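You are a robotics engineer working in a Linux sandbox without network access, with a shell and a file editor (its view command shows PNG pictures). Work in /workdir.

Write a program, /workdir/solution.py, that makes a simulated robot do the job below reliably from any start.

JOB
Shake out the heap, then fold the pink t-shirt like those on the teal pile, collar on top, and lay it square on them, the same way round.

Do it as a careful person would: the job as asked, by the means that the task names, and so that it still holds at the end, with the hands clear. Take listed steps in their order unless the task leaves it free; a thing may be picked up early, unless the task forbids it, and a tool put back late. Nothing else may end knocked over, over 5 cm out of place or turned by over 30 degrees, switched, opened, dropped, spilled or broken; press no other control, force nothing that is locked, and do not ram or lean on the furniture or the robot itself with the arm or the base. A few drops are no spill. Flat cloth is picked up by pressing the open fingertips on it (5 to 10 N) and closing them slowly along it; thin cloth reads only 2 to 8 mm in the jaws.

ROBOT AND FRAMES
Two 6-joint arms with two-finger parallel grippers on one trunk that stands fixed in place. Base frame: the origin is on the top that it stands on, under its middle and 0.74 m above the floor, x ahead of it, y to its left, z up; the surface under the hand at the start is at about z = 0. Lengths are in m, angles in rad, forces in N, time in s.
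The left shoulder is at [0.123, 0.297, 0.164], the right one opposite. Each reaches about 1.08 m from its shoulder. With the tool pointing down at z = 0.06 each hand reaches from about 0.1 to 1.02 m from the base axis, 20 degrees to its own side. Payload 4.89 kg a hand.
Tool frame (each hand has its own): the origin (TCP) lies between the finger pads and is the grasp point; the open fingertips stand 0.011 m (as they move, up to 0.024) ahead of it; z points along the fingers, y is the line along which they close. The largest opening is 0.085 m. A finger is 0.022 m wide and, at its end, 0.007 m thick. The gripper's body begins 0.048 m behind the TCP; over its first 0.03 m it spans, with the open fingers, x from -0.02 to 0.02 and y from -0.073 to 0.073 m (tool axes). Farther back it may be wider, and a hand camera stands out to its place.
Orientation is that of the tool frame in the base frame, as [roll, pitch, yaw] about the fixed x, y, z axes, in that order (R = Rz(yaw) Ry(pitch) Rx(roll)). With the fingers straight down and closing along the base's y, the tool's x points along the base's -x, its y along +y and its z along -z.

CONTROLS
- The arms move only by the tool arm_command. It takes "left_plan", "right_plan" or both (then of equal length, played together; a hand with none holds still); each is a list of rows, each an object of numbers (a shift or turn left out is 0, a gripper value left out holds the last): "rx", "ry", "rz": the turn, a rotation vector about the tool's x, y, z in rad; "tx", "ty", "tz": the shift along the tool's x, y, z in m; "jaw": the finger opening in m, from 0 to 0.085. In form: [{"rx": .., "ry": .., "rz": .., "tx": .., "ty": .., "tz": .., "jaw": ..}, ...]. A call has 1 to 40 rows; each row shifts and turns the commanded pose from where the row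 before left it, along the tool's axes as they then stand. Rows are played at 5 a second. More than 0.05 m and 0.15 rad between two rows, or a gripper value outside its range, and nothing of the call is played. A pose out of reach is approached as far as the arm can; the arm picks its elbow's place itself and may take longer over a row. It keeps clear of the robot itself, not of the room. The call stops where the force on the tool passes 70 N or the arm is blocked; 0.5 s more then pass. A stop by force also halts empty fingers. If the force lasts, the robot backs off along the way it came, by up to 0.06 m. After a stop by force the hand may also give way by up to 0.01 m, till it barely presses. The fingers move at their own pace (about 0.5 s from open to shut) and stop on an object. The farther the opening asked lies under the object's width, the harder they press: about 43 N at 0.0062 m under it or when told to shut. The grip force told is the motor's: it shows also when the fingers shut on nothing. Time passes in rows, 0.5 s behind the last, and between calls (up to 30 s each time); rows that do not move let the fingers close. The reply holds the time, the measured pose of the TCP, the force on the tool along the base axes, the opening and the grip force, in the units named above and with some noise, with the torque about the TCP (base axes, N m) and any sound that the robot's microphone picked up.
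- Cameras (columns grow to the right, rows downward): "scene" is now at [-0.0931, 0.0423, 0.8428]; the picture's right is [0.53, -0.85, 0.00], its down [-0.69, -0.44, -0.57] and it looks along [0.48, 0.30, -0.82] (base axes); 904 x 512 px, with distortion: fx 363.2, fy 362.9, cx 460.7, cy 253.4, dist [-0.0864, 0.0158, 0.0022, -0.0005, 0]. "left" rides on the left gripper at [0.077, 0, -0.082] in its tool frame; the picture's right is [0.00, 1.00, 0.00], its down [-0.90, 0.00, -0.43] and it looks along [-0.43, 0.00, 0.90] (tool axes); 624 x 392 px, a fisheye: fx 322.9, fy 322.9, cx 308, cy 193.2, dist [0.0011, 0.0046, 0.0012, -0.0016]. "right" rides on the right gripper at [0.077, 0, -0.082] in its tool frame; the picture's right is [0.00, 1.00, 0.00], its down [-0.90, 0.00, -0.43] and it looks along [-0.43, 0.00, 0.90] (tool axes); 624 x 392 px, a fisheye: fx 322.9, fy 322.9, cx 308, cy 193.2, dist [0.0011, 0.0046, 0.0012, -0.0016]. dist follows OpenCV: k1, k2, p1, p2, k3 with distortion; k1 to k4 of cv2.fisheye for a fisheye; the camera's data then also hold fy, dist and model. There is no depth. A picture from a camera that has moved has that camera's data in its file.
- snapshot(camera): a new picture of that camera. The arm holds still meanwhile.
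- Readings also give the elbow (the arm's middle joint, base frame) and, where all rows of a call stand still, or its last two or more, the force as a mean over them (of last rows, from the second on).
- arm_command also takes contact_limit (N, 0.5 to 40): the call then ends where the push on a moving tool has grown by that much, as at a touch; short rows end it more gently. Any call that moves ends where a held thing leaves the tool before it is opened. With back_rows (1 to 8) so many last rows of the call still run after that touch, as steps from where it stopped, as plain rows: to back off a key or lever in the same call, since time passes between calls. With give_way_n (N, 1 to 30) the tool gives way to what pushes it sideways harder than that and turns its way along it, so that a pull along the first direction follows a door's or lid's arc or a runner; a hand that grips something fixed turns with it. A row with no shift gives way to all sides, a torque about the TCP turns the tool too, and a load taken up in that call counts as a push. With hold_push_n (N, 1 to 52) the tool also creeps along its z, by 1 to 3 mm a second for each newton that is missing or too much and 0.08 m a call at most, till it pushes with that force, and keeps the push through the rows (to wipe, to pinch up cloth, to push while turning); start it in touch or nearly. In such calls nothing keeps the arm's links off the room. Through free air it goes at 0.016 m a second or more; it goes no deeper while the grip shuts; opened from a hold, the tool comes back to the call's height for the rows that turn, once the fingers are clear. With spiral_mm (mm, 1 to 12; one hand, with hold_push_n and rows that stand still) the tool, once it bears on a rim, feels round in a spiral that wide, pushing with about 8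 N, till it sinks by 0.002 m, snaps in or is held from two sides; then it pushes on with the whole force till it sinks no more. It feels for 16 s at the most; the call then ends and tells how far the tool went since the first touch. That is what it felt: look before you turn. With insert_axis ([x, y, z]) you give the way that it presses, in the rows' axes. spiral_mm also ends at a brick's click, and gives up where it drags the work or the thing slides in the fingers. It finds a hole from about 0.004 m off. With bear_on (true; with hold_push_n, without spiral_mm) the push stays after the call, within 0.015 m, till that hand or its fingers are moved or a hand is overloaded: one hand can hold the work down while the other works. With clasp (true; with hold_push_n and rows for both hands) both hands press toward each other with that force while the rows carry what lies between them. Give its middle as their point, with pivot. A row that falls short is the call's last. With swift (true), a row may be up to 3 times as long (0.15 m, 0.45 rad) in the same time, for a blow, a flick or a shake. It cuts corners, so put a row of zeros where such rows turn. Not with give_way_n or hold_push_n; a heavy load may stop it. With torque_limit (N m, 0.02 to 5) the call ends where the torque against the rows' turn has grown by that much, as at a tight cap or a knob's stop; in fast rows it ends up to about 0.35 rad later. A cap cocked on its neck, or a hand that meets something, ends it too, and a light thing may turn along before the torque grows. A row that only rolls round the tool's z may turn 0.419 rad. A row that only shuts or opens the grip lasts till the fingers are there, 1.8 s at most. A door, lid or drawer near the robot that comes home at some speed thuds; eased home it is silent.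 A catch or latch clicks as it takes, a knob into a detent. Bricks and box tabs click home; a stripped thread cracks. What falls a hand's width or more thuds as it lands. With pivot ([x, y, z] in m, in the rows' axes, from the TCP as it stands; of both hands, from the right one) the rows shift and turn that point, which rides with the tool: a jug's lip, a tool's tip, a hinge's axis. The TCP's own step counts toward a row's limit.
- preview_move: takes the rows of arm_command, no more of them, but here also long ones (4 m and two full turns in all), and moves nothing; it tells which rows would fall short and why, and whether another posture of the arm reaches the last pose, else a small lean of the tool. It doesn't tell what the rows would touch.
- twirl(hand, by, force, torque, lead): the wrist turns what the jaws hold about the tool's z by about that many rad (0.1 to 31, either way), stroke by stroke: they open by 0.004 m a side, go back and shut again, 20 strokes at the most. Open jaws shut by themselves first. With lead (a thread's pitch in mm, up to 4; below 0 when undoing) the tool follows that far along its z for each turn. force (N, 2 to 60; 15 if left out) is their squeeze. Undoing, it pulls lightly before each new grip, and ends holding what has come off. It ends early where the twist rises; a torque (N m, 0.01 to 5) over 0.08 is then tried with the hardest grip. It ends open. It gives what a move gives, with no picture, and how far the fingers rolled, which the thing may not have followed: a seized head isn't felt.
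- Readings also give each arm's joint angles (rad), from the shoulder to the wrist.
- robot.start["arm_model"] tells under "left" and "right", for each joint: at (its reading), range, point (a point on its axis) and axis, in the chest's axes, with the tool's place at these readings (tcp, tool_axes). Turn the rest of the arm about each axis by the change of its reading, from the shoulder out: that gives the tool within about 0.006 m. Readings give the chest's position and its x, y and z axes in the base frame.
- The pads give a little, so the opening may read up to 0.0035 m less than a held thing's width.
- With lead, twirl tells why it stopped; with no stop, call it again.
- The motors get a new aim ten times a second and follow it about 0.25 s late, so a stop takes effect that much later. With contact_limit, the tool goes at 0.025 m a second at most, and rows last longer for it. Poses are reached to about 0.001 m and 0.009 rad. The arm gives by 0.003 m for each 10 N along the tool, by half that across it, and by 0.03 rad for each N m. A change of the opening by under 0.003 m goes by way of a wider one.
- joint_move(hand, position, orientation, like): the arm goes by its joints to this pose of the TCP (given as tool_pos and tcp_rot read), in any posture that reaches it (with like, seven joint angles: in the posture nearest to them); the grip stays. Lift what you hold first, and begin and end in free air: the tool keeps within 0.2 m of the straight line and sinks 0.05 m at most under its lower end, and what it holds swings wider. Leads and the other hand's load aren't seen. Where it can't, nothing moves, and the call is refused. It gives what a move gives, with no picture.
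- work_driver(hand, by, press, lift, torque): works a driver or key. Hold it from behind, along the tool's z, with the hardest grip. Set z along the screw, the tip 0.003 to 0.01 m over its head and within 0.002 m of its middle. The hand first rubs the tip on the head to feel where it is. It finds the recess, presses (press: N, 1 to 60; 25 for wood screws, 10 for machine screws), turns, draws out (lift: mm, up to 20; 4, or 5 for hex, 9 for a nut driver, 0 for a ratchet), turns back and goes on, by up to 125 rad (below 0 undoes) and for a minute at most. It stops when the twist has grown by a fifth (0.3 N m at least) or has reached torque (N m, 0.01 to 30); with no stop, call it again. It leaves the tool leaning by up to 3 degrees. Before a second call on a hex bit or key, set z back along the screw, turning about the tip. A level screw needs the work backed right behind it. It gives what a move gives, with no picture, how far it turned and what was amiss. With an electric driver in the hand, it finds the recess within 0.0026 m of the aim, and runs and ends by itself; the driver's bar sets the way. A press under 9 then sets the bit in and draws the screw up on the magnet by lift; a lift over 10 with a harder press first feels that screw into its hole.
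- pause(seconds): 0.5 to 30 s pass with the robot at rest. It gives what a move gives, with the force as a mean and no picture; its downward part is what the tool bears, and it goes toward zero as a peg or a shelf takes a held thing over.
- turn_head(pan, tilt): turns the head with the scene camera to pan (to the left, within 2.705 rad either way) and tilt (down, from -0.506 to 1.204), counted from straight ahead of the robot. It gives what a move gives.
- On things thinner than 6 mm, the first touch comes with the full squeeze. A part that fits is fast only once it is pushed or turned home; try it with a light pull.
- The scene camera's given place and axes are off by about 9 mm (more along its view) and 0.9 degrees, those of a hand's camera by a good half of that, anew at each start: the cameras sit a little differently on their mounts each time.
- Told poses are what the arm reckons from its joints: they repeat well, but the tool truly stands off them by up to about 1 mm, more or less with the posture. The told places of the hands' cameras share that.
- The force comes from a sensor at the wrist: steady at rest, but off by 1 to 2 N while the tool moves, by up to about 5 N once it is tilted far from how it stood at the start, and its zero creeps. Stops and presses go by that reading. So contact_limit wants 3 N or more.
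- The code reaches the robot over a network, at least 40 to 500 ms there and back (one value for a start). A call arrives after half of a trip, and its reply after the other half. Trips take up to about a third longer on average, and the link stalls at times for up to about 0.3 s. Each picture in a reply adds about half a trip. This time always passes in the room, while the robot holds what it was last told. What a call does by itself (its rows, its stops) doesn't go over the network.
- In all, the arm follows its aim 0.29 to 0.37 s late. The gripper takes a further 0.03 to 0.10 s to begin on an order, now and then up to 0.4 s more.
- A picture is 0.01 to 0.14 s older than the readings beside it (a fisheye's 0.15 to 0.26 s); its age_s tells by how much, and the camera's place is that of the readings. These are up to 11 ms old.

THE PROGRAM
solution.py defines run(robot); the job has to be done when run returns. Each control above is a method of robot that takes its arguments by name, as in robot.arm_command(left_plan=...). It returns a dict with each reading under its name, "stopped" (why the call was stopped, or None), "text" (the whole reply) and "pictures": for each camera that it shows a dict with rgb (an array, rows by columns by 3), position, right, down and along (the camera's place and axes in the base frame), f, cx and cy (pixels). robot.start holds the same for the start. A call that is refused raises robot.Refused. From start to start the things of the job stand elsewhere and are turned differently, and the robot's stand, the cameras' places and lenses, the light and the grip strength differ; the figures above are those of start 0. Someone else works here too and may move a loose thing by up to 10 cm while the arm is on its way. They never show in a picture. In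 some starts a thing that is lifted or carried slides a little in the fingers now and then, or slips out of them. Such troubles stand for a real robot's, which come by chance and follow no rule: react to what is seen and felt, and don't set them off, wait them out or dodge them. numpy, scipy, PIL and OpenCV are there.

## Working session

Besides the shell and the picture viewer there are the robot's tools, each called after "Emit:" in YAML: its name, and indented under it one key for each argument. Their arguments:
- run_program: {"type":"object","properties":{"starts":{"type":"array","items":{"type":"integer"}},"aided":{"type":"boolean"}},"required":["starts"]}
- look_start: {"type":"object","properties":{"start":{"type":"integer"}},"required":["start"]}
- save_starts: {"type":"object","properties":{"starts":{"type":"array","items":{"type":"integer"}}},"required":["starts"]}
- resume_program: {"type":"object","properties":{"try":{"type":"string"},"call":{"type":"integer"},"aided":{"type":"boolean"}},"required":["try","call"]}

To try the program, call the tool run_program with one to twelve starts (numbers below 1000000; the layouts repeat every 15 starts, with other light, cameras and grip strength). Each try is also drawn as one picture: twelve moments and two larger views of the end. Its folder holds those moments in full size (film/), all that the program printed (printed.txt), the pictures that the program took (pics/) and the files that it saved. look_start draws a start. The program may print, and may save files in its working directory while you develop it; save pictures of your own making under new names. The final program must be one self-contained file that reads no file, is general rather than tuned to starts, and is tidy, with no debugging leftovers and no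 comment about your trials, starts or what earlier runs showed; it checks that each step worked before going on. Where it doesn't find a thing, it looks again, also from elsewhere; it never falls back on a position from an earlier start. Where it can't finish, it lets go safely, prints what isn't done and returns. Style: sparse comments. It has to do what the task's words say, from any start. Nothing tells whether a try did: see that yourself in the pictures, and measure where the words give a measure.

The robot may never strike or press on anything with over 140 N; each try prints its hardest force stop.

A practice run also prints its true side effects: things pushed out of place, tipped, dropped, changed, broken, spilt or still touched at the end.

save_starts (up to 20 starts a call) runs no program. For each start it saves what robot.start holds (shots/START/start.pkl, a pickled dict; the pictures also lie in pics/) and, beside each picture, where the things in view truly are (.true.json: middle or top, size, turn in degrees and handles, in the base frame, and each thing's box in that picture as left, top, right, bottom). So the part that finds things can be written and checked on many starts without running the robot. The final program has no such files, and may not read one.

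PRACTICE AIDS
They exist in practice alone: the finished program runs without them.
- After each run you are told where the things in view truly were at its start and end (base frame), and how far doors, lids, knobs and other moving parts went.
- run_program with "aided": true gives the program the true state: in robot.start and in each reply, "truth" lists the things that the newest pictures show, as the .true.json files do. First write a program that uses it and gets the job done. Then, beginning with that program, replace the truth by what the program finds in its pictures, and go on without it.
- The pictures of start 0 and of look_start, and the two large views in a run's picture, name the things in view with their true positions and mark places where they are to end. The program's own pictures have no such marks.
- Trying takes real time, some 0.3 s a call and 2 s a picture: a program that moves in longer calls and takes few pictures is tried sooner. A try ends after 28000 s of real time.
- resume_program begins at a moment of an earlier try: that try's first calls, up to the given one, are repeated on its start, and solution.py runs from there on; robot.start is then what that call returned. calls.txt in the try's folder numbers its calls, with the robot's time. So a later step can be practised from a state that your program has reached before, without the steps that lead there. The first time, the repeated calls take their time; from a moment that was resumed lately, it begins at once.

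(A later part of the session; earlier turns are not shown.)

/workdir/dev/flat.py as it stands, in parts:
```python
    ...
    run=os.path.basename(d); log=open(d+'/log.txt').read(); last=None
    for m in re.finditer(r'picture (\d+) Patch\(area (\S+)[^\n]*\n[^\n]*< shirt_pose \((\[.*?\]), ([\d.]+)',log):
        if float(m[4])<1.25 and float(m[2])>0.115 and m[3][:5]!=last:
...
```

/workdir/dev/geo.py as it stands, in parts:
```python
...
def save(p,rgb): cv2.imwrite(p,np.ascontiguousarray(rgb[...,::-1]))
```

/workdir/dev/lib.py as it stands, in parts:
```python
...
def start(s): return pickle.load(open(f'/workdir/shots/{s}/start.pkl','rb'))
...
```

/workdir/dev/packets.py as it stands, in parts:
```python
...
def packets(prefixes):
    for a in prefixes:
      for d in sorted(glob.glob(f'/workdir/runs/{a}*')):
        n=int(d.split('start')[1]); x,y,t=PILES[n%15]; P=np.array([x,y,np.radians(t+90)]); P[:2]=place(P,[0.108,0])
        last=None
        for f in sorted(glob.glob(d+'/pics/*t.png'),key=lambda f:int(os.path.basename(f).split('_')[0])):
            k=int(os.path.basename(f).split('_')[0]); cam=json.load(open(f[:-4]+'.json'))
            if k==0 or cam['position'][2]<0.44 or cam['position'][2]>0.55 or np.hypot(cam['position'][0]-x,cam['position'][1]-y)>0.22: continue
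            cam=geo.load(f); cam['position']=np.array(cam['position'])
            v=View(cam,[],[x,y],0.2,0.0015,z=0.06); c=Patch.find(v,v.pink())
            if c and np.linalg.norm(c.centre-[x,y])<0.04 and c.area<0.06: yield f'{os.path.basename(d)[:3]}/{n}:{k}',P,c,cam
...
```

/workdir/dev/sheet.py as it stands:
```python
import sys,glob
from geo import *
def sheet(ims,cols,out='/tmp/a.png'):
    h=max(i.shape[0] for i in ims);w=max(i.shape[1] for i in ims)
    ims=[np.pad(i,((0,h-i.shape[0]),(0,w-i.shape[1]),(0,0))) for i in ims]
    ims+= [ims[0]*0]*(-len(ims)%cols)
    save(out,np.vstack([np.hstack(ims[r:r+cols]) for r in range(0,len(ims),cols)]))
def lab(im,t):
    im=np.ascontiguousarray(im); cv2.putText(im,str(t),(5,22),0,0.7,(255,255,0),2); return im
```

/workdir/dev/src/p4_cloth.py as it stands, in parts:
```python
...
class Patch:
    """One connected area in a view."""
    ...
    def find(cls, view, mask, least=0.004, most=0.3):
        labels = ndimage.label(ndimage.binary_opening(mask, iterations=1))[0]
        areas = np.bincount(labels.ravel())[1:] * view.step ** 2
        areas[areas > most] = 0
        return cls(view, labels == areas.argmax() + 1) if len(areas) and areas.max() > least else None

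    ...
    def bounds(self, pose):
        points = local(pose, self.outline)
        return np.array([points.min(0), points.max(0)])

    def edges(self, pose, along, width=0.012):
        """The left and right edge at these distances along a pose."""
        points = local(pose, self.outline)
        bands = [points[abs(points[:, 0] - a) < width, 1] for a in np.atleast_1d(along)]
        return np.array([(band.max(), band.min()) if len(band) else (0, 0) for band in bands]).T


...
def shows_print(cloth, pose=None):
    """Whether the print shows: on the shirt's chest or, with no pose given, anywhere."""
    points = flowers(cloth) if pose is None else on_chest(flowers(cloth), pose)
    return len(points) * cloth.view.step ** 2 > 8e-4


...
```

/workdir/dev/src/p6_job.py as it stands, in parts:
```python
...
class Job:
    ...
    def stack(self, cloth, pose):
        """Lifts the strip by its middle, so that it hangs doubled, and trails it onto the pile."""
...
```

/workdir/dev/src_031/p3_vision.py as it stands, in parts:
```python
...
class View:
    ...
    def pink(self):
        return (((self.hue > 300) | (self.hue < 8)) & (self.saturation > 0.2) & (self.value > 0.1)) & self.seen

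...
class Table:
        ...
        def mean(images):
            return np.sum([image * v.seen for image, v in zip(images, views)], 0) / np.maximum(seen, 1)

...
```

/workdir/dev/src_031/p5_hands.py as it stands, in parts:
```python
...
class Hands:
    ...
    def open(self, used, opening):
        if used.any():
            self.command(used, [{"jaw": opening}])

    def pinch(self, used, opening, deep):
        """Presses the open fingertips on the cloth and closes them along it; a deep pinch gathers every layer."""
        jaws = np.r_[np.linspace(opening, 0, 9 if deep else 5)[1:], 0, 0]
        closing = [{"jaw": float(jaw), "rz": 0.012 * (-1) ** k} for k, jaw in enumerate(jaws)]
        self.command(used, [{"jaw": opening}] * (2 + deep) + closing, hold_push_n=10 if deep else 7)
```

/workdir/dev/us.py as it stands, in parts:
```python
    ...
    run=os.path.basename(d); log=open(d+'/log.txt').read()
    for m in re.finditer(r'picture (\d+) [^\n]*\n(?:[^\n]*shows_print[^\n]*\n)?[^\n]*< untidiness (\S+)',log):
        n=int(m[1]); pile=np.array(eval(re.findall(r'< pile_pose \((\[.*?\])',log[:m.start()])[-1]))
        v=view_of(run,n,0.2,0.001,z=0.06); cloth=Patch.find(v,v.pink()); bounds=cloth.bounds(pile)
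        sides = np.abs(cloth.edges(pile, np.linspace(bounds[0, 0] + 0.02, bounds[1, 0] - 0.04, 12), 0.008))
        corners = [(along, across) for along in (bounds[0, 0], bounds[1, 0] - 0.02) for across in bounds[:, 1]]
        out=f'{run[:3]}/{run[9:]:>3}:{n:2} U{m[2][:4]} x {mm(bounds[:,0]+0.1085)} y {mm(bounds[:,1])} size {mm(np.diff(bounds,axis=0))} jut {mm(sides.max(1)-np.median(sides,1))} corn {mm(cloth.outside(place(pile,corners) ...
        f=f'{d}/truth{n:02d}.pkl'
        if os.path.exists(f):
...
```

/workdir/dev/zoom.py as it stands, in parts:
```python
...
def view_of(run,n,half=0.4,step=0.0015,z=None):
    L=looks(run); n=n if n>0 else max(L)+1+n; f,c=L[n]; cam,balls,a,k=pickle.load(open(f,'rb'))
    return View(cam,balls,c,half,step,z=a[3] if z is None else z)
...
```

Emit:
run_program:
  starts: [121,136,151,166,129,144,125,131,132,124,146,147]
  aided: true

```text
start 121: the program ran to its end; ended at 249 s after 133 calls; force stops 0; side effects: none; picture: runs/032_start121/film.png
truly, at the start (base frame, m): pink t-shirt middle [0.323, 0.31, 0.032], its own corners (two of the hem, then the upper outer ends) [[0.238, 0.319, 0.002], [0.317, 0.316, 0.001], [0.342, 0.201, 0.001], [0.29, 0.397, 0.001]], the middle of its top edge [0.402, 0.258, 0.002], 21% lying open; stick pin leaflet middle [0.574, 0.815, 0.353], turned -90.0 degrees; charm display leaflet middle [0.574, 0.815, 0.053], turned -90.0 degrees
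truly, at the end (base frame, m): pink t-shirt middle [0.096, -0.211, 0.054], its own corners (two of the hem, then the upper outer ends) [[0.193, -0.226, 0.047], [0.157, -0.33, 0.046], [0.158, -0.211, 0.064], [0.13, -0.255, 0.047]], the middle of its top edge [0.199, -0.241, 0.043], 29% lying open; folded teal t-shirt middle [0.104, -0.208, 0.031], turned -110.0 degrees; folded teal t-shirt middle [0.113, -0.205, 0.01], turned -112.0 degrees
The shirt lies folded on the pile.

start 136: the program ran to its end; ended at 242 s after 132 calls; force stops 0; side effects: haul tee is still touched; picture: runs/032_start136/film.png
truly, at the start (base frame, m): pink t-shirt middle [0.323, 0.31, 0.032], its own corners (two of the hem, then the upper outer ends) [[0.238, 0.319, 0.002], [0.317, 0.316, 0.001], [0.342, 0.201, 0.001], [0.29, 0.397, 0.001]], the middle of its top edge [0.402, 0.258, 0.002], 21% lying open; stick pin leaflet middle [0.574, 0.815, 0.353], turned -90.0 degrees; charm display leaflet middle [0.574, 0.815, 0.053], turned -90.0 degrees
truly, at the end (base frame, m): pink t-shirt middle [0.092, -0.227, 0.052], its own corners (two of the hem, then the upper outer ends) [[0.184, -0.209, 0.068], [0.133, -0.361, 0.01], [0.155, -0.23, 0.056], [0.124, -0.268, 0.047]], the middle of its top edge [0.192, -0.266, 0.043], 28% lying open; folded teal t-shirt middle [0.104, -0.208, 0.031], turned -110.0 degrees; folded teal t-shirt middle [0.113, -0.205, 0.01], turned -112.0 degrees
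The shirt lies folded on the pile.

start 151: the program ran to its end; ended at 291 s after 132 calls; force stops 0; side effects: haul tee is still touched; picture: runs/032_start151/film.png
truly, at the start (base frame, m): pink t-shirt middle [0.323, 0.31, 0.032], its own corners (two of the hem, then the upper outer ends) [[0.238, 0.319, 0.002], [0.317, 0.316, 0.001], [0.342, 0.201, 0.001], [0.29, 0.397, 0.001]], the middle of its top edge [0.402, 0.258, 0.002], 21% lying open; stick pin leaflet middle [0.574, 0.815, 0.353], turned -90.0 degrees; charm display leaflet middle [0.574, 0.815, 0.053], turned -90.0 degrees
truly, at the end (base frame, m): pink t-shirt middle [0.089, -0.225, 0.054], its own corners (two of the hem, then the upper outer ends) [[0.19, -0.232, 0.047], [0.161, -0.331, 0.043], [0.15, -0.218, 0.057], [0.115, -0.269, 0.051]], the middle of its top edge [0.189, -0.256, 0.043], 27% lying open; folded teal t-shirt middle [0.104, -0.208, 0.031], turned -110.0 degrees; folded teal t-shirt middle [0.113, -0.205, 0.01], turned -112.0 degrees
The shirt lies folded on the pile.

start 166: the program ran to its end; ended at 240 s after 131 calls; force stops 0; side effects: haul tee is still touched; picture: runs/032_start166/film.png
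truly, at the start (base frame, m): pink t-shirt middle [0.323, 0.31, 0.032], its own corners (two of the hem, then the upper outer ends) [[0.238, 0.319, 0.002], [0.317, 0.316, 0.001], [0.342, 0.201, 0.001], [0.29, 0.397, 0.001]], the middle of its top edge [0.402, 0.258, 0.002], 21% lying open; stick pin leaflet middle [0.574, 0.815, 0.353], turned -90.0 degrees; charm display leaflet middle [0.574, 0.815, 0.053], turned -90.0 degrees
truly, at the end (base frame, m): pink t-shirt middle [0.09, -0.229, 0.054], its own corners (two of the hem, then the upper outer ends) [[0.189, -0.24, 0.053], [0.162, -0.326, 0.046], [0.151, -0.217, 0.058], [0.115, -0.287, 0.05]], the middle of its top edge [0.189, -0.275, 0.043], 27% lying open; folded teal t-shirt middle [0.104, -0.208, 0.031], turned -110.0 degrees; folded teal t-shirt middle [0.113, -0.205, 0.01], turned -112.0 degrees
The shirt lies folded on the pile.

start 129: the program ran to its end; ended at 238 s after 157 calls; force stops 0; side effects: none; picture: runs/032_start129/film.png
truly, at the start (base frame, m): pink t-shirt middle [0.351, 0.427, 0.032], its own corners (two of the hem, then the upper outer ends) [[0.266, 0.442, 0.002], [0.345, 0.433, 0.002], [0.362, 0.317, 0.001], [0.323, 0.516, 0.001]], the middle of its top edge [0.426, 0.37, 0.002], 21% lying open; stick pin leaflet middle [0.524, 0.865, 0.353], turned -90.0 degrees
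truly, at the end (base frame, m): pink t-shirt middle [0.092, -0.218, 0.055], its own corners (two of the hem, then the upper outer ends) [[0.185, -0.181, 0.05], [0.189, -0.263, 0.048], [0.127, -0.184, 0.067], [0.138, -0.251, 0.051]], the middle of its top edge [0.2, -0.202, 0.043], 27% lying open; folded teal t-shirt middle [0.096, -0.197, 0.031], turned -81.0 degrees; folded teal t-shirt middle [0.108, -0.185, 0.01], turned -83.0 degrees
The shirt lies folded on the pile.

start 144: the program ran to its end; ended at 274 s after 157 calls; force stops 0; side effects: none; picture: runs/032_start144/film.png
truly, at the start (base frame, m): pink t-shirt middle [0.351, 0.427, 0.032], its own corners (two of the hem, then the upper outer ends) [[0.266, 0.442, 0.002], [0.345, 0.433, 0.002], [0.362, 0.317, 0.001], [0.323, 0.516, 0.001]], the middle of its top edge [0.426, 0.37, 0.002], 21% lying open; stick pin leaflet middle [0.524, 0.865, 0.353], turned -90.0 degrees
truly, at the end (base frame, m): pink t-shirt middle [0.088, -0.228, 0.053], its own corners (two of the hem, then the upper outer ends) [[0.18, -0.176, 0.049], [0.189, -0.327, 0.013], [0.147, -0.188, 0.062], [0.126, -0.263, 0.047]], the middle of its top edge [0.199, -0.209, 0.043], 27% lying open; folded teal t-shirt middle [0.096, -0.197, 0.031], turned -81.0 degrees; folded teal t-shirt middle [0.108, -0.185, 0.01], turned -83.0 degrees
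The shirt lies folded on the pile.

start 125: the program ran to its end; ended at 267 s after 135 calls; force stops 0; side effects: none; picture: runs/032_start125/film.png
truly, at the start (base frame, m): pink t-shirt middle [0.279, 0.415, 0.032], its own corners (two of the hem, then the upper outer ends) [[0.193, 0.41, 0.002], [0.271, 0.42, 0.001], [0.316, 0.311, 0.001], [0.23, 0.495, 0.001]], the middle of its top edge [0.365, 0.378, 0.002], 21% lying open; stick pin leaflet middle [0.474, 0.815, 0.353], turned -90.0 degrees; charm display leaflet middle [0.474, 0.815, 0.053], turned -90.0 degrees
truly, at the end (base frame, m): pink t-shirt middle [-0.042, -0.158, 0.052], its own corners (two of the hem, then the upper outer ends) [[0.052, -0.111, 0.046], [0.052, -0.194, 0.05], [0.016, -0.131, 0.056], [0.008, -0.192, 0.051]], the middle of its top edge [0.067, -0.165, 0.043], 27% lying open; folded teal t-shirt middle [-0.028, -0.183, 0.031], turned -88.0 degrees; folded teal t-shirt middle [-0.018, -0.179, 0.01], turned -91.0 degrees
The shirt lies folded on the pile.

start 131: the program ran to its end; ended at 253 s after 129 calls; force stops 0; side effects: none; picture: runs/032_start131/film.png
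truly, at the start (base frame, m): pink t-shirt middle [0.587, -0.486, 0.032], its own corners (two of the hem, then the upper outer ends) [[0.661, -0.441, 0.002], [0.596, -0.486, 0.002], [0.506, -0.41, 0.001], [0.667, -0.534, 0.001]], the middle of its top edge [0.493, -0.492, 0.002], 21% lying open; folded teal t-shirt middle [0.263, 0.037, 0.031], turned 105.0 degrees; stick pin leaflet middle [0.666, -0.982, 0.353], turned 135.0 degrees; folded teal t-shirt middle [0.259, 0.029, 0.01], turned 102.0 degrees
truly, at the end (base frame, m): pink t-shirt middle [0.269, 0.038, 0.055], its own corners (two of the hem, then the upper outer ends) [[0.183, -0.009, 0.048], [0.166, 0.075, 0.049], [0.224, 0.027, 0.061], [0.212, 0.035, 0.047]], the middle of its top edge [0.167, 0.009, 0.043], 29% lying open; folded teal t-shirt middle [0.263, 0.037, 0.031], turned 105.0 degrees; folded teal t-shirt middle [0.259, 0.029, 0.01], turned 102.0 degrees
The shirt lies folded on the pile.

start 132: the program ran to its end; ended at 234 s after 133 calls; force stops 0; side effects: none; picture: runs/032_start132/film.png
truly, at the start (base frame, m): pink t-shirt middle [0.459, -0.504, 0.032], its own corners (two of the hem, then the upper outer ends) [[0.526, -0.45, 0.002], [0.468, -0.504, 0.002], [0.369, -0.441, 0.001], [0.544, -0.541, 0.001]], the middle of its top edge [0.367, -0.523, 0.002], 20% lying open; folded teal t-shirt middle [0.274, 0.032, 0.031], turned 148.0 degrees; folded teal t-shirt middle [0.275, 0.016, 0.01], turned 145.0 degrees; stick pin leaflet middle [0.666, -0.982, 0.353], turned 135.0 degrees
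truly, at the end (base frame, m): pink t-shirt middle [0.278, 0.039, 0.056], its own corners (two of the hem, then the upper outer ends) [[0.26, -0.067, 0.053], [0.188, 0.009, 0.061], [0.291, -0.01, 0.06], [0.215, 0.004, 0.049]], the middle of its top edge [0.218, -0.044, 0.049], 26% lying open; folded teal t-shirt middle [0.274, 0.032, 0.031], turned 148.0 degrees; folded teal t-shirt middle [0.275, 0.016, 0.01], turned 145.0 degrees
The shirt lies folded on the pile.

start 124: the program ran to its end; ended at 250 s after 137 calls; force stops 0; side effects: none; picture: runs/032_start124/film.png
truly, at the start (base frame, m): pink t-shirt middle [0.382, 0.395, 0.032], its own corners (two of the hem, then the upper outer ends) [[0.298, 0.376, 0.002], [0.374, 0.398, 0.002], [0.435, 0.298, 0.001], [0.322, 0.466, 0.001]], the middle of its top edge [0.473, 0.371, 0.002], 21% lying open; stick pin leaflet middle [0.574, 0.815, 0.353], turned -90.0 degrees; charm display leaflet middle [0.574, 0.815, 0.053], turned -90.0 degrees
truly, at the end (base frame, m): pink t-shirt middle [0.103, -0.207, 0.055], its own corners (two of the hem, then the upper outer ends) [[0.191, -0.159, 0.052], [0.187, -0.28, 0.051], [0.152, -0.194, 0.051], [0.15, -0.227, 0.048]], the middle of its top edge [0.215, -0.21, 0.043], 29% lying open; folded teal t-shirt middle [0.112, -0.207, 0.031], turned -87.0 degrees; folded teal t-shirt middle [0.123, -0.201, 0.01], turned -90.0 degrees
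The shirt lies folded on the pile.

start 146: the program ran to its end; ended at 276 s after 129 calls; force stops 0; side effects: none; picture: runs/032_start146/film.png
truly, at the start (base frame, m): pink t-shirt middle [0.587, -0.486, 0.032], its own corners (two of the hem, then the upper outer ends) [[0.661, -0.441, 0.002], [0.596, -0.486, 0.002], [0.506, -0.41, 0.001], [0.667, -0.534, 0.001]], the middle of its top edge [0.493, -0.492, 0.002], 21% lying open; folded teal t-shirt middle [0.263, 0.037, 0.031], turned 105.0 degrees; folded teal t-shirt middle [0.259, 0.029, 0.01], turned 102.0 degrees
truly, at the end (base frame, m): pink t-shirt middle [0.275, 0.032, 0.056], its own corners (two of the hem, then the upper outer ends) [[0.199, -0.018, 0.062], [0.177, 0.085, 0.047], [0.208, 0.01, 0.06], [0.211, 0.02, 0.047]], the middle of its top edge [0.171, 0.017, 0.043], 29% lying open; folded teal t-shirt middle [0.263, 0.037, 0.031], turned 105.0 degrees; folded teal t-shirt middle [0.259, 0.029, 0.01], turned 102.0 degrees
The shirt lies folded on the pile.

start 147: the program ran to its end; ended at 235 s after 136 calls; force stops 0; side effects: none; picture: runs/032_start147/film.png
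truly, at the start (base frame, m): pink t-shirt middle [0.459, -0.504, 0.032], its own corners (two of the hem, then the upper outer ends) [[0.526, -0.45, 0.002], [0.468, -0.504, 0.002], [0.369, -0.441, 0.001], [0.544, -0.541, 0.001]], the middle of its top edge [0.367, -0.523, 0.002], 20% lying open; folded teal t-shirt middle [0.274, 0.032, 0.031], turned 148.0 degrees; folded teal t-shirt middle [0.275, 0.016, 0.01], turned 145.0 degrees
truly, at the end (base frame, m): pink t-shirt middle [0.275, 0.039, 0.056], its own corners (two of the hem, then the upper outer ends) [[0.248, -0.044, 0.054], [0.203, -0.011, 0.051], [0.276, -0.03, 0.063], [0.225, 0.023, 0.051]], the middle of its top edge [0.207, -0.042, 0.043], 27% lying open; folded teal t-shirt middle [0.274, 0.032, 0.031], turned 148.0 degrees; folded teal t-shirt middle [0.275, 0.016, 0.01], turned 145.0 degrees
The shirt lies folded on the pile.
```

```bash
cd /workdir/dev; cat > /tmp/t.py <<'EOF'
from zoom import *
import os
flag={136,151,166}
S=3000; im=np.full((900,1200,3),255,np.uint8); B=np.array([0.06,-0.42])
P=lambda p:np.int32(np.stack([600+(p[...,0]-B[0])*S,750-(p[...,1]-B[1])*S],-1))
cv2.circle(im,tuple(map(int,P(B))),int(0.075*S),(0,0,0),1)
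cv2.polylines(im,[P(B+0.075*np.array([(1,1),(1,-1),(-1,-1),(-1,1)]))],True,(150,150,150),1)
for run in ['032_start%d'%n for n in (121,136,151,166,129,144,124)]+['029_start106']:
  n=int(run[9:])
  for k in ([-1] if n!=106 else [9,18,27]):
    v=view_of(run,k,0.2,0.001,z=0.05); c=Patch.find(v,v.pink()); o=c.outline
    d=np.linalg.norm(o-B,axis=1); box_=np.linalg.norm(np.maximum(abs(o-B)-0.075,0),axis=1)
    print(run,n in flag,'axis dist',d.min().round(3),'at',o[d.argmin()].round(3),'box',box_.min().round(3),'ymin',o[:,1].min().round(3))
    if n!=106: cv2.polylines(im,[P(o)],True,(255,0,0) if n in flag else (0,140,0),1,cv2.LINE_AA)
save('/tmp/a.png',im)
EOF
python - < /tmp/t.py; for n in 121 136 151 166 129 144; do grep " cmd " ../runs/032_start$n/log.txt | tail -1 | cut -c1-260; done; python sm.py 032
```

```text
032_start121 False axis dist 0.105 at [ 0.107 -0.326] box 0.009 ymin -0.339
032_start136 True axis dist 0.096 at [ 0.086 -0.328] box 0.0 ymin -0.352
032_start151 True axis dist 0.093 at [ 0.096 -0.334] box 0.0 ymin -0.353
032_start166 True axis dist 0.093 at [ 0.089 -0.332] box 0.0 ymin -0.353
032_start129 False axis dist 0.111 at [ 0.059 -0.309] box 0.036 ymin -0.309
032_start144 False axis dist 0.1 at [ 0.06 -0.32] box 0.024 ymin -0.321
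032_start124 False axis dist 0.114 at [ 0.083 -0.308] box 0.032 ymin -0.313
029_start106 False axis dist 0.109 at [ 0.109 -0.323] box 0.009 ymin -0.34
029_start106 False axis dist 0.118 at [ 0.12  -0.318] box 0.018 ymin -0.329
029_start106 False axis dist 0.115 at [ 0.114 -0.319] box 0.015 ymin -0.334
[132  249.0]   cmd 1 {} stop None gap [85.1, 29.4] F [-1.0, -1.0, 1.0] [-0.0, -1.0, -0.0] at [[0.15, -0.23, 0.38, -0.44, -0.25, -0.0], [-0.05, -0.23, 0.31, 0.94, -0.14, 0.07]]
[131  241.3]   cmd 1 {} stop None gap [85.0, 29.5] F [-1.0, -0.0, -1.0] [-0.0, 0.0, -0.0] at [[0.15, -0.18, 0.38, 0.59, -0.26, 0.0], [-0.05, -0.23, 0.28, 0.8, -0.17, 0.01]]
[131  290.3]   cmd 1 {} stop None gap [85.2, 29.6] F [-1.0, 1.0, -0.0] [1.0, 0.0, 0.0] at [[0.15, -0.23, 0.38, -0.44, -0.25, -0.0], [-0.05, -0.24, 0.27, 0.9, -0.1, 0.06]]
[130  239.9]   cmd 1 {} stop None gap [85.3, 30.0] F [1.0, -0.0, 1.0] [-1.0, 0.0, 1.0] at [[0.15, -0.23, 0.38, -0.44, -0.25, -0.01], [-0.07, -0.24, 0.31, -1.5, 0.09, -0.23]]
[156  237.4]   cmd 1 {} stop None gap [85.1, 29.6] F [0.0, -1.0, 1.0] [-0.0, 0.0, -1.0] at [[0.14, -0.22, 0.38, -0.45, -0.25, -0.01], [-0.06, -0.27, 0.31, 1.47, -0.23, 0.13]]
[156  273.1]   cmd 1 {} stop None gap [84.7, 30.3] F [-0.0, -0.0, -1.0] [-0.0, 2.0, -1.0] at [[0.14, -0.22, 0.38, -0.45, -0.25, -0.01], [-0.06, -0.27, 0.35, 1.95, -0.14, 0.28]]
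032_121: #1 #2 m12.2 CORNERS (2.6,3.8) s0.41 #3 #4 m2.7 HEM (5.8,5.1) s0.27 #5 m0.6 SIDE (5.8,6.1) #6 m0.6 SIDE (6.7,6.7) #7 m0.5 #8 STACK (7.7,7.7) #9 U0.84
032_124: #1 #2 m12.2 CORNERS (3.9,6.9) s0.40 #3 #4 m2.8 HEM (4.4,3.9) s0.27 #5 m0.6 SIDE (4.4,5.3) #6 m0.9 SIDE (4.8,6.0) #7 m0.5 #8 STACK (8.7,7.6) #9 U0.84
032_125: #1 #2 m12.3 CORNERS (0.0,3.6) (4.4,3.6) s0.40 #3 #4 m2.9 HEM (4.8,3.6) s0.26 #5 m0.7 SIDE (5.6,5.3) #6 m0.5 SIDE (4.8,3.6) #7 m0.4 #8 STACK (7.1,6.8) #9 U1.32
032_129: #1 #2 m12.5 CORNERS (3.0,5.3) s0.40 #3 #4 m2.8 HEM (5.3,5.3) s0.26 #5 m0.7 SIDE (6.1,6.5) #6 m0.7 SIDE (6.1,3.0) #7 m0.4 #8 STACK (8.0,7.6) #9 U1.42
032_131: #1 #2 m12.3 CORNERS (2.9,3.6) s0.41 #3 #4 m2.7 HEM (5.0,4.0) s0.27 #5 m0.5 SIDE (5.8,5.8) #6 m0.6 SIDE (6.5,6.5) #7 m0.4 #8 STACK (7.9,7.9) #9 U1.10
032_132: #1 #2 m11.7 CORNERS (1.5,3.3) s0.43 #3 #4 m2.6 HEM (3.7,3.7) s0.27 #5 m0.8 SIDE (4.8,3.7) #6 m0.6 SIDE (4.8,5.2) #7 m0.4 #8 STACK (7.8,7.8) #9 U0.76
032_136: #1 #2 m12.0 CORNERS (3.2,2.2) s0.43 #3 #4 m2.9 HEM (4.0,4.3) s0.25 #5 m0.7 SIDE (6.8,7.2) #6 m0.5 SIDE (5.0,7.2) #7 m0.3 #8 STACK (7.2,7.9) #9 U1.14
032_144: #1 #2 m12.1 CORNERS (2.7,2.4) s0.41 #3 #4 m2.8 HEM (4.4,4.4) s0.26 #5 m0.5 SIDE (3.7,3.7) #6 m0.6 SIDE (6.5,6.8) #7 m0.6 #8 STACK (7.5,8.5) #9 U1.56
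032_146: #1 #2 m12.2 CORNERS (4.0,2.2) s0.42 #3 #4 m2.7 HEM (5.0,5.8) s0.26 #5 m0.6 SIDE (5.8,3.2) #6 m0.5 SIDE (5.8,6.5) #7 m0.3 #8 STACK (7.2,7.6) #9 U1.54
032_147: #1 #2 m12.5 CORNERS (3.6,1.2) (3.6,5.7) s0.40 #3 #4 m3.0 HEM (3.6,3.6) s0.26 #5 m0.6 SIDE (5.1,6.0) #6 m0.7 SIDE (5.7,6.9) #7 m0.4 #8 STACK (7.2,8.1) #9 U0.79
032_151: #1 #2 m11.9 CORNERS (2.4,2.8) s0.48 #3 #4 m2.8 HEM (4.4,4.4) s0.27 #5 m0.4 SIDE (7.2,7.2) #6 m0.6 SIDE (7.6,6.8) #7 m0.4 #8 STACK (6.8,6.8) #9 U1.26
032_166: #1 #2 m12.0 CORNERS (3.6,2.1) s0.41 #3 #4 m2.9 HEM (4.4,4.0) s0.26 #5 m0.6 SIDE (5.7,5.3) #6 m0.7 SIDE (5.3,5.3) #7 m0.4 #8 STACK (6.7,8.0) #9 U1.38Traceback (most recent call last):
  File "<stdin>", line 15, in <module>
NameError: name 'save' is not defined
```

View /tmp/a.png

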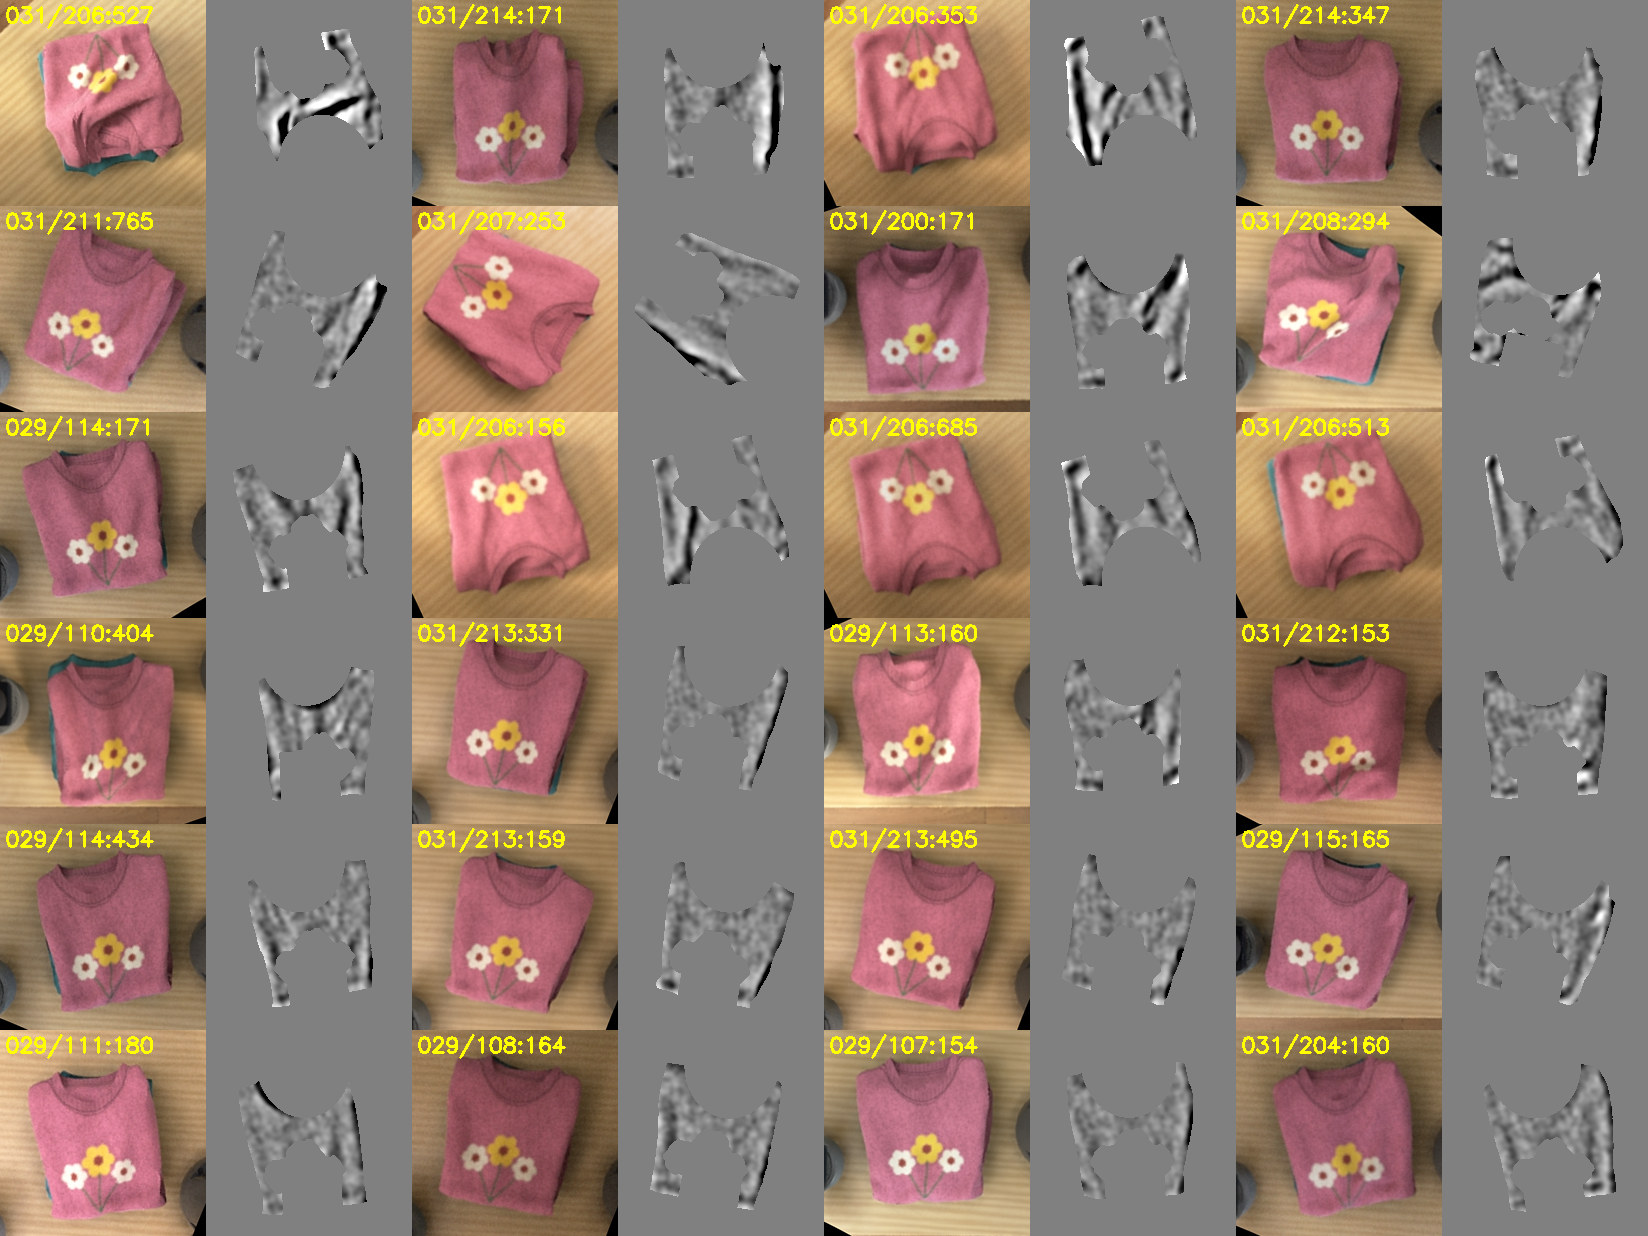

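```bash
cd /workdir/dev; LO=0 python us.py 032 2>&1 | cut -c1-220
```

```text
032/121: 9 U0.83 x -112  112 y -109   98 size  224  208 jut    4   10 corn   29   15    7   13 | W  204  166 y   -6    1 xb -104 -108 neck  101    1
032/124: 9 U0.83 x -110  114 y -105  102 size  224  207 jut    7    2 corn   28   17    8    9 | W  205  167 y   -6    5 xb -108 -105 neck  103   -8
032/125: 9 U1.32 x -120  103 y  -88  115 size  223  203 jut    4   11 corn   31   14    2    4 | W  195  165 y   15   33 xb -117 -107 neck   96   15
032/129: 9 U1.42 x -108  106 y -116   73 size  215  189 jut    7    9 corn   22   18    1    1 | W  192  160 y  -23  -17 xb  -99 -100 neck  102  -21
032/131: 9 U1.09 x -116  112 y -105  107 size  228  212 jut   10   10 corn   23   21    5    9 | W  194  169 y    3    4 xb -105 -105 neck  100    2
032/132: 9 U0.75 x -111  109 y  -99   97 size  220  196 jut    9    6 corn   25   26    8    5 | W  184  148 y   -2   -1 xb -104 -105 neck   94   -7
032/136: 9 U1.14 x -116  110 y -120   84 size  226  204 jut    9    7 corn   28   19    5    5 | W  208  158 y  -24  -16 xb -105 -103 neck  103  -24
032/144: 9 U1.56 x -119  106 y -126   66 size  224  192 jut    6    9 corn   22   10   11    1 | W  207  168 y  -39  -22 xb -105 -108 neck  100  -28
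032/146: 9 U1.54 x -115  113 y -114  107 size  228  221 jut    7   15 corn   38   22    6    9 | W  211  158 y   -2   14 xb -115 -108 neck   94   -4
032/147: 9 U0.79 x -116  111 y -109   89 size  227  199 jut    1   11 corn   28   16    8    4 | W  195  167 y  -13    4 xb -110  -95 neck   98  -18
032/151: 9 U1.25 x -117  109 y -122   75 size  226  198 jut    2    8 corn   21   12    4    4 | W  187  172 y  -25  -13 xb -108 -100 neck   96  -16
032/166: 9 U1.38 x -113  115 y -126   66 size  228  191 jut    3    8 corn   29   13   12    4 | W  176  157 y  -30  -12 xb -110  -95 neck  103  -34
```

View /tmp/a.png

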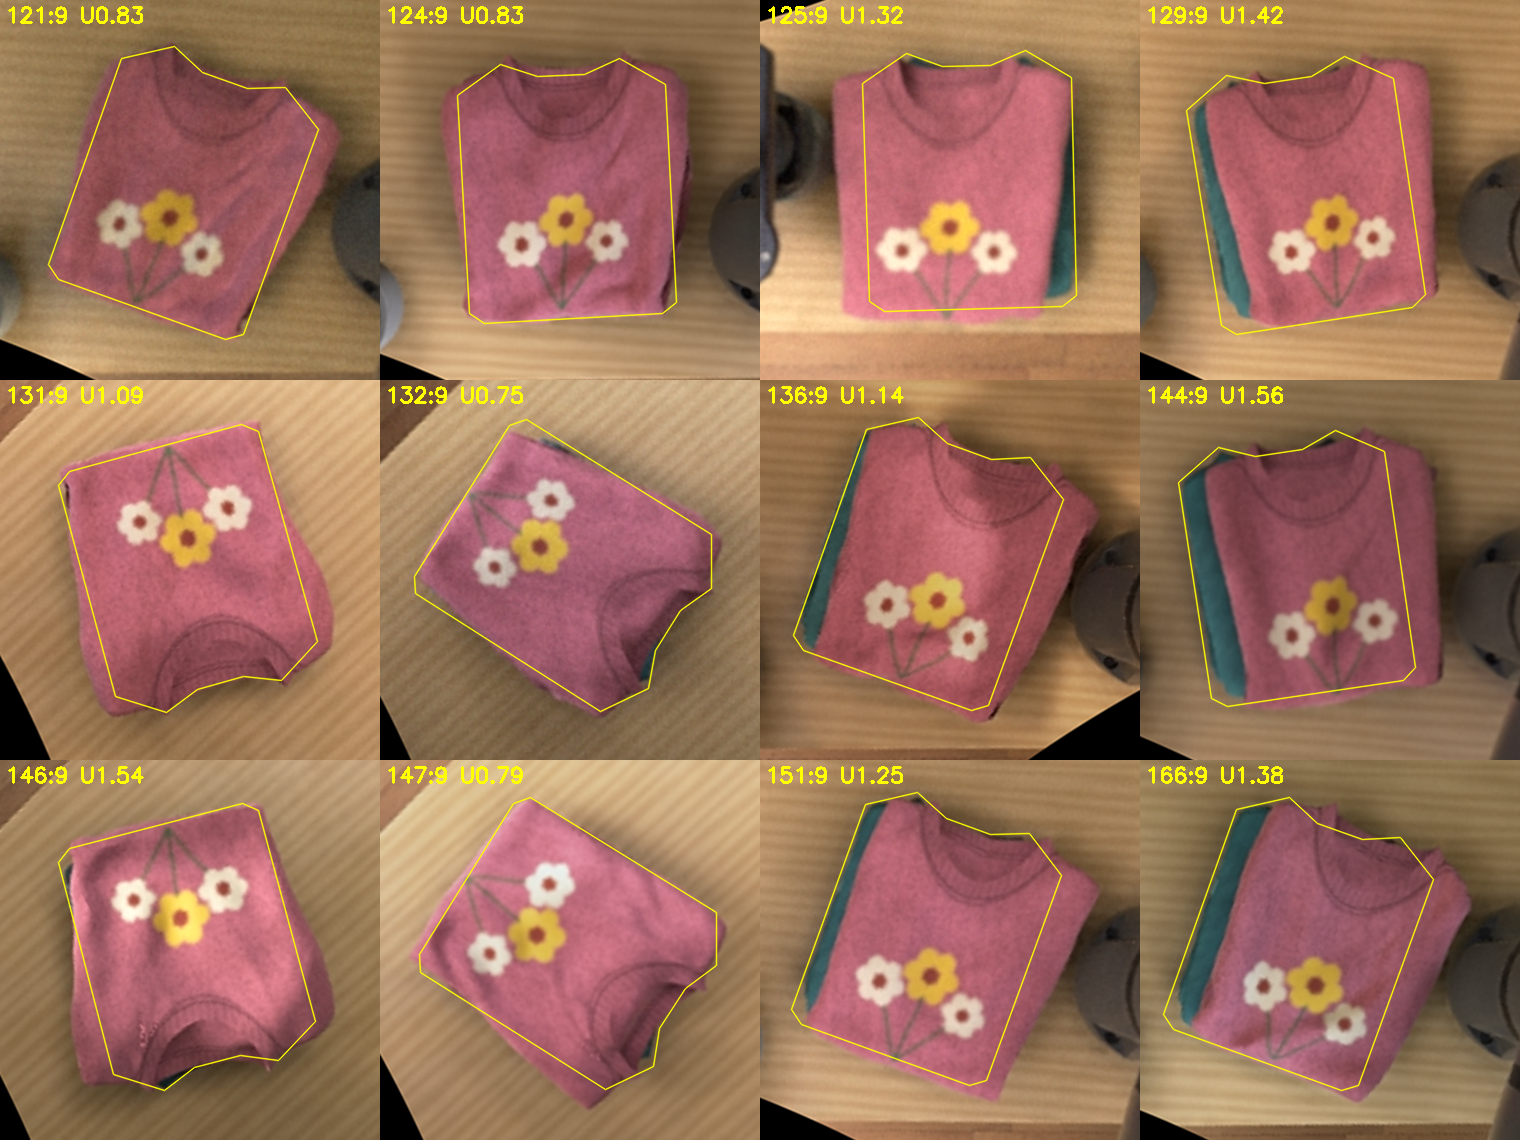

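```bash
cd /workdir/dev; cat > hang.py <<'EOF'
from zoom import *
import os
R=[]
for a in sys.argv[1:]:
  for d in sorted(glob.glob(f'/workdir/runs/{a}*')):
    run=os.path.basename(d); log=open(d+'/log.txt').read()
    for m in re.finditer(r'picture (\d+) [^\n]*\n(?:[^\n]*shows_print[^\n]*\n)?[^\n]*< untidiness (\S+)',log):
        n=int(m[1]); pile=np.array(eval(re.findall(r'< pile_pose \((\[.*?\])',log[:m.start()])[-1]))
        s=log[log.rfind('> stack',0,m.start()):m.start()]
        if 'unstack' in s: continue
        cmds=re.findall(r'\[\s*\d+\s+([\d.]+)\]\s+cmd (\d+) (\{.*?\}) stop \S+ gap \[([\d.]+)',s)
        k=max(i for i,c in enumerate(cmds) if 'hold_push' in c[2]); j=min(i for i,c in enumerate(cmds) if i>k and float(c[3])>15)
        T=float(cmds[j-1][0])-float(cmds[k][0])
        v=view_of(run,n,0.2,0.001,z=0.06); cloth=Patch.find(v,v.pink()); b=cloth.bounds(pile)
        e=cloth.edges(pile,[b[0,0]+0.025,-0.11,-0.05],0.01); w=(e[0]-e[1])*1000
        vs=view_of(run,n-2); st=Patch.find(vs,vs.pink()); pose=np.array(eval(re.findall(r'< shirt_pose \((\[.*?\])',log[:m.start()])[-1]))
        e=st.edges(pose,[-0.05,-0.22,-0.39]); ws=(e[0]-e[1])*1000
        R.append((T,*w,*ws))
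        print(f'{run[:3]}/{run[9:]:>3}:{n:2} U{m[2][:4]} T {T:4.1f} rows {[c[1] for c in cmds[k+1:j]]} packet fold/mid/collar {w.round()} strip collar/mid/hem {ws.round()} flare {w[2]-ws[0]:.0f}')
R=np.array(R); print('mean',R.mean(0).round(1),'sd',R.std(0).round(1))
A=np.c_[np.ones(len(R)),R[:,0],R[:,4]]; print('collar width ~ 1,T,strip',np.linalg.lstsq(A,R[:,3],rcond=None)[0].round(2),'corr T',np.corrcoef(R[:,0],R[:,3])[0,1].round(2))
EOF
python hang.py 029 032
```

```text
029/106: 9 U0.81 T 12.6 rows ['32', '21'] packet fold/mid/collar [172. 189. 198.] strip collar/mid/hem [177. 174. 167.] flare 20
029/106:18 U0.85 T 11.9 rows ['31', '18'] packet fold/mid/collar [172. 185. 199.] strip collar/mid/hem [166. 164. 164.] flare 33
029/106:27 U0.91 T 12.5 rows ['32', '20'] packet fold/mid/collar [166. 190. 205.] strip collar/mid/hem [168. 161. 159.] flare 37
029/107: 9 U0.67 T 11.9 rows ['31', '19'] packet fold/mid/collar [168. 196. 201.] strip collar/mid/hem [176. 174. 171.] flare 26
029/108: 9 U0.45 T 11.1 rows ['28', '17'] packet fold/mid/collar [175. 190. 195.] strip collar/mid/hem [180. 176. 168.] flare 15
029/110: 9 U0.77 T 10.3 rows ['26', '18'] packet fold/mid/collar [158. 177. 193.] strip collar/mid/hem [169. 171. 164.] flare 24
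029/110:22 U0.81 T 10.4 rows ['26', '19'] packet fold/mid/collar [157. 175. 188.] strip collar/mid/hem [166. 163. 167.] flare 22
029/110:32 U0.73 T 10.2 rows ['25', '19'] packet fold/mid/collar [157. 171. 185.] strip collar/mid/hem [165. 162. 164.] flare 20
029/111: 9 U0.72 T 11.3 rows ['31', '17'] packet fold/mid/collar [172. 185. 187.] strip collar/mid/hem [182. 176. 175.] flare 5
029/112: 9 U0.95 T 10.5 rows ['29', '16'] packet fold/mid/collar [170. 192. 206.] strip collar/mid/hem [174. 168. 164.] flare 32
029/112:20 U1.46 T 10.5 rows ['29', '16'] packet fold/mid/collar [160. 193. 219.] strip collar/mid/hem [168. 158. 167.] flare 51
029/112:29 U0.74 T 11.4 rows ['29', '16'] packet fold/mid/collar [157. 188. 199.] strip collar/mid/hem [168. 154. 164.] flare 31
029/113: 9 U0.44 T 12.4 rows ['37', '17'] packet fold/mid/collar [170. 185. 191.] strip collar/mid/hem [176. 172. 167.] flare 14
029/114: 9 U0.86 T 11.7 rows ['28', '19'] packet fold/mid/collar [173. 193. 205.] strip collar/mid/hem [177. 178. 171.] flare 28
029/114:21 U0.67 T 12.1 rows ['32', '17'] packet fold/mid/collar [169. 189. 197.] strip collar/mid/hem [173. 165. 166.] flare 25
029/115: 9 U0.86 T 11.9 rows ['31', '18'] packet fold/mid/collar [174. 198. 203.] strip collar/mid/hem [174. 171. 165.] flare 29
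029/115:22 U0.87 T 13.9 rows ['31', '18'] packet fold/mid/collar [180. 199. 207.] strip collar/mid/hem [179. 176. 164.] flare 29
029/115:32 U0.68 T 12.1 rows ['31', '18'] packet fold/mid/collar [174. 193. 202.] strip collar/mid/hem [176. 171. 170.] flare 27
029/116: 9 U0.69 T 10.9 rows ['30', '16'] packet fold/mid/collar [169. 188. 201.] strip collar/mid/hem [171. 170. 164.] flare 30
029/118: 9 U0.49 T 11.9 rows ['32', '18'] packet fold/mid/collar [169. 186. 196.] strip collar/mid/hem [173. 170. 165.] flare 23
029/119: 9 U0.64 T 12.4 rows ['38', '16'] packet fold/mid/collar [169. 193. 201.] strip collar/mid/hem [185. 173. 170.] flare 16
032/121: 9 U0.83 T 16.0 rows ['31', '28'] packet fold/mid/collar [170. 197. 206.] strip collar/mid/hem [171. 171. 164.] flare 35
032/124: 9 U0.83 T 13.7 rows ['28', '18'] packet fold/mid/collar [177. 200. 207.] strip collar/mid/hem [173. 171. 165.] flare 34
032/125: 9 U1.32 T 13.5 rows ['26', '20'] packet fold/mid/collar [174. 192. 201.] strip collar/mid/hem [175. 167. 172.] flare 26
032/129: 9 U1.42 T 13.1 rows ['26', '18'] packet fold/mid/collar [160. 176. 188.] strip collar/mid/hem [164. 163. 160.] flare 24
032/131: 9 U1.09 T 14.2 rows ['32', '16'] packet fold/mid/collar [171. 198. 212.] strip collar/mid/hem [180. 173. 162.] flare 32
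032/132: 9 U0.75 T 12.8 rows ['26', '16'] packet fold/mid/collar [157. 184. 195.] strip collar/mid/hem [171. 166. 160.] flare 23
032/136: 9 U1.14 T 16.6 rows ['32', '30'] packet fold/mid/collar [167. 189. 200.] strip collar/mid/hem [176. 167. 175.] flare 25
032/144: 9 U1.56 T 14.7 rows ['28', '22'] packet fold/mid/collar [171. 181. 192.] strip collar/mid/hem [180. 174. 164.] flare 12
032/146: 9 U1.54 T 15.9 rows ['37', '16'] packet fold/mid/collar [173. 205. 221.] strip collar/mid/hem [176. 170. 159.] flare 45
032/147: 9 U0.79 T 12.6 rows ['26', '16'] packet fold/mid/collar [169. 188. 197.] strip collar/mid/hem [171. 167. 153.] flare 26
032/151: 9 U1.25 T 16.8 rows ['31', '27'] packet fold/mid/collar [176. 190. 196.] strip collar/mid/hem [183. 176. 170.] flare 13
032/166: 9 U1.38 T 18.3 rows ['39', '30'] packet fold/mid/collar [168. 182. 190.] strip collar/mid/hem [178. 170. 171.] flare 12
mean [ 12.8 168.6 189.  199.5 173.9 169.1 165.8] sd [2.  6.2 7.6 8.3 5.2 5.5 4.6]
collar width ~ 1,T,strip [184.51   0.56   0.04] corr T 0.15
```

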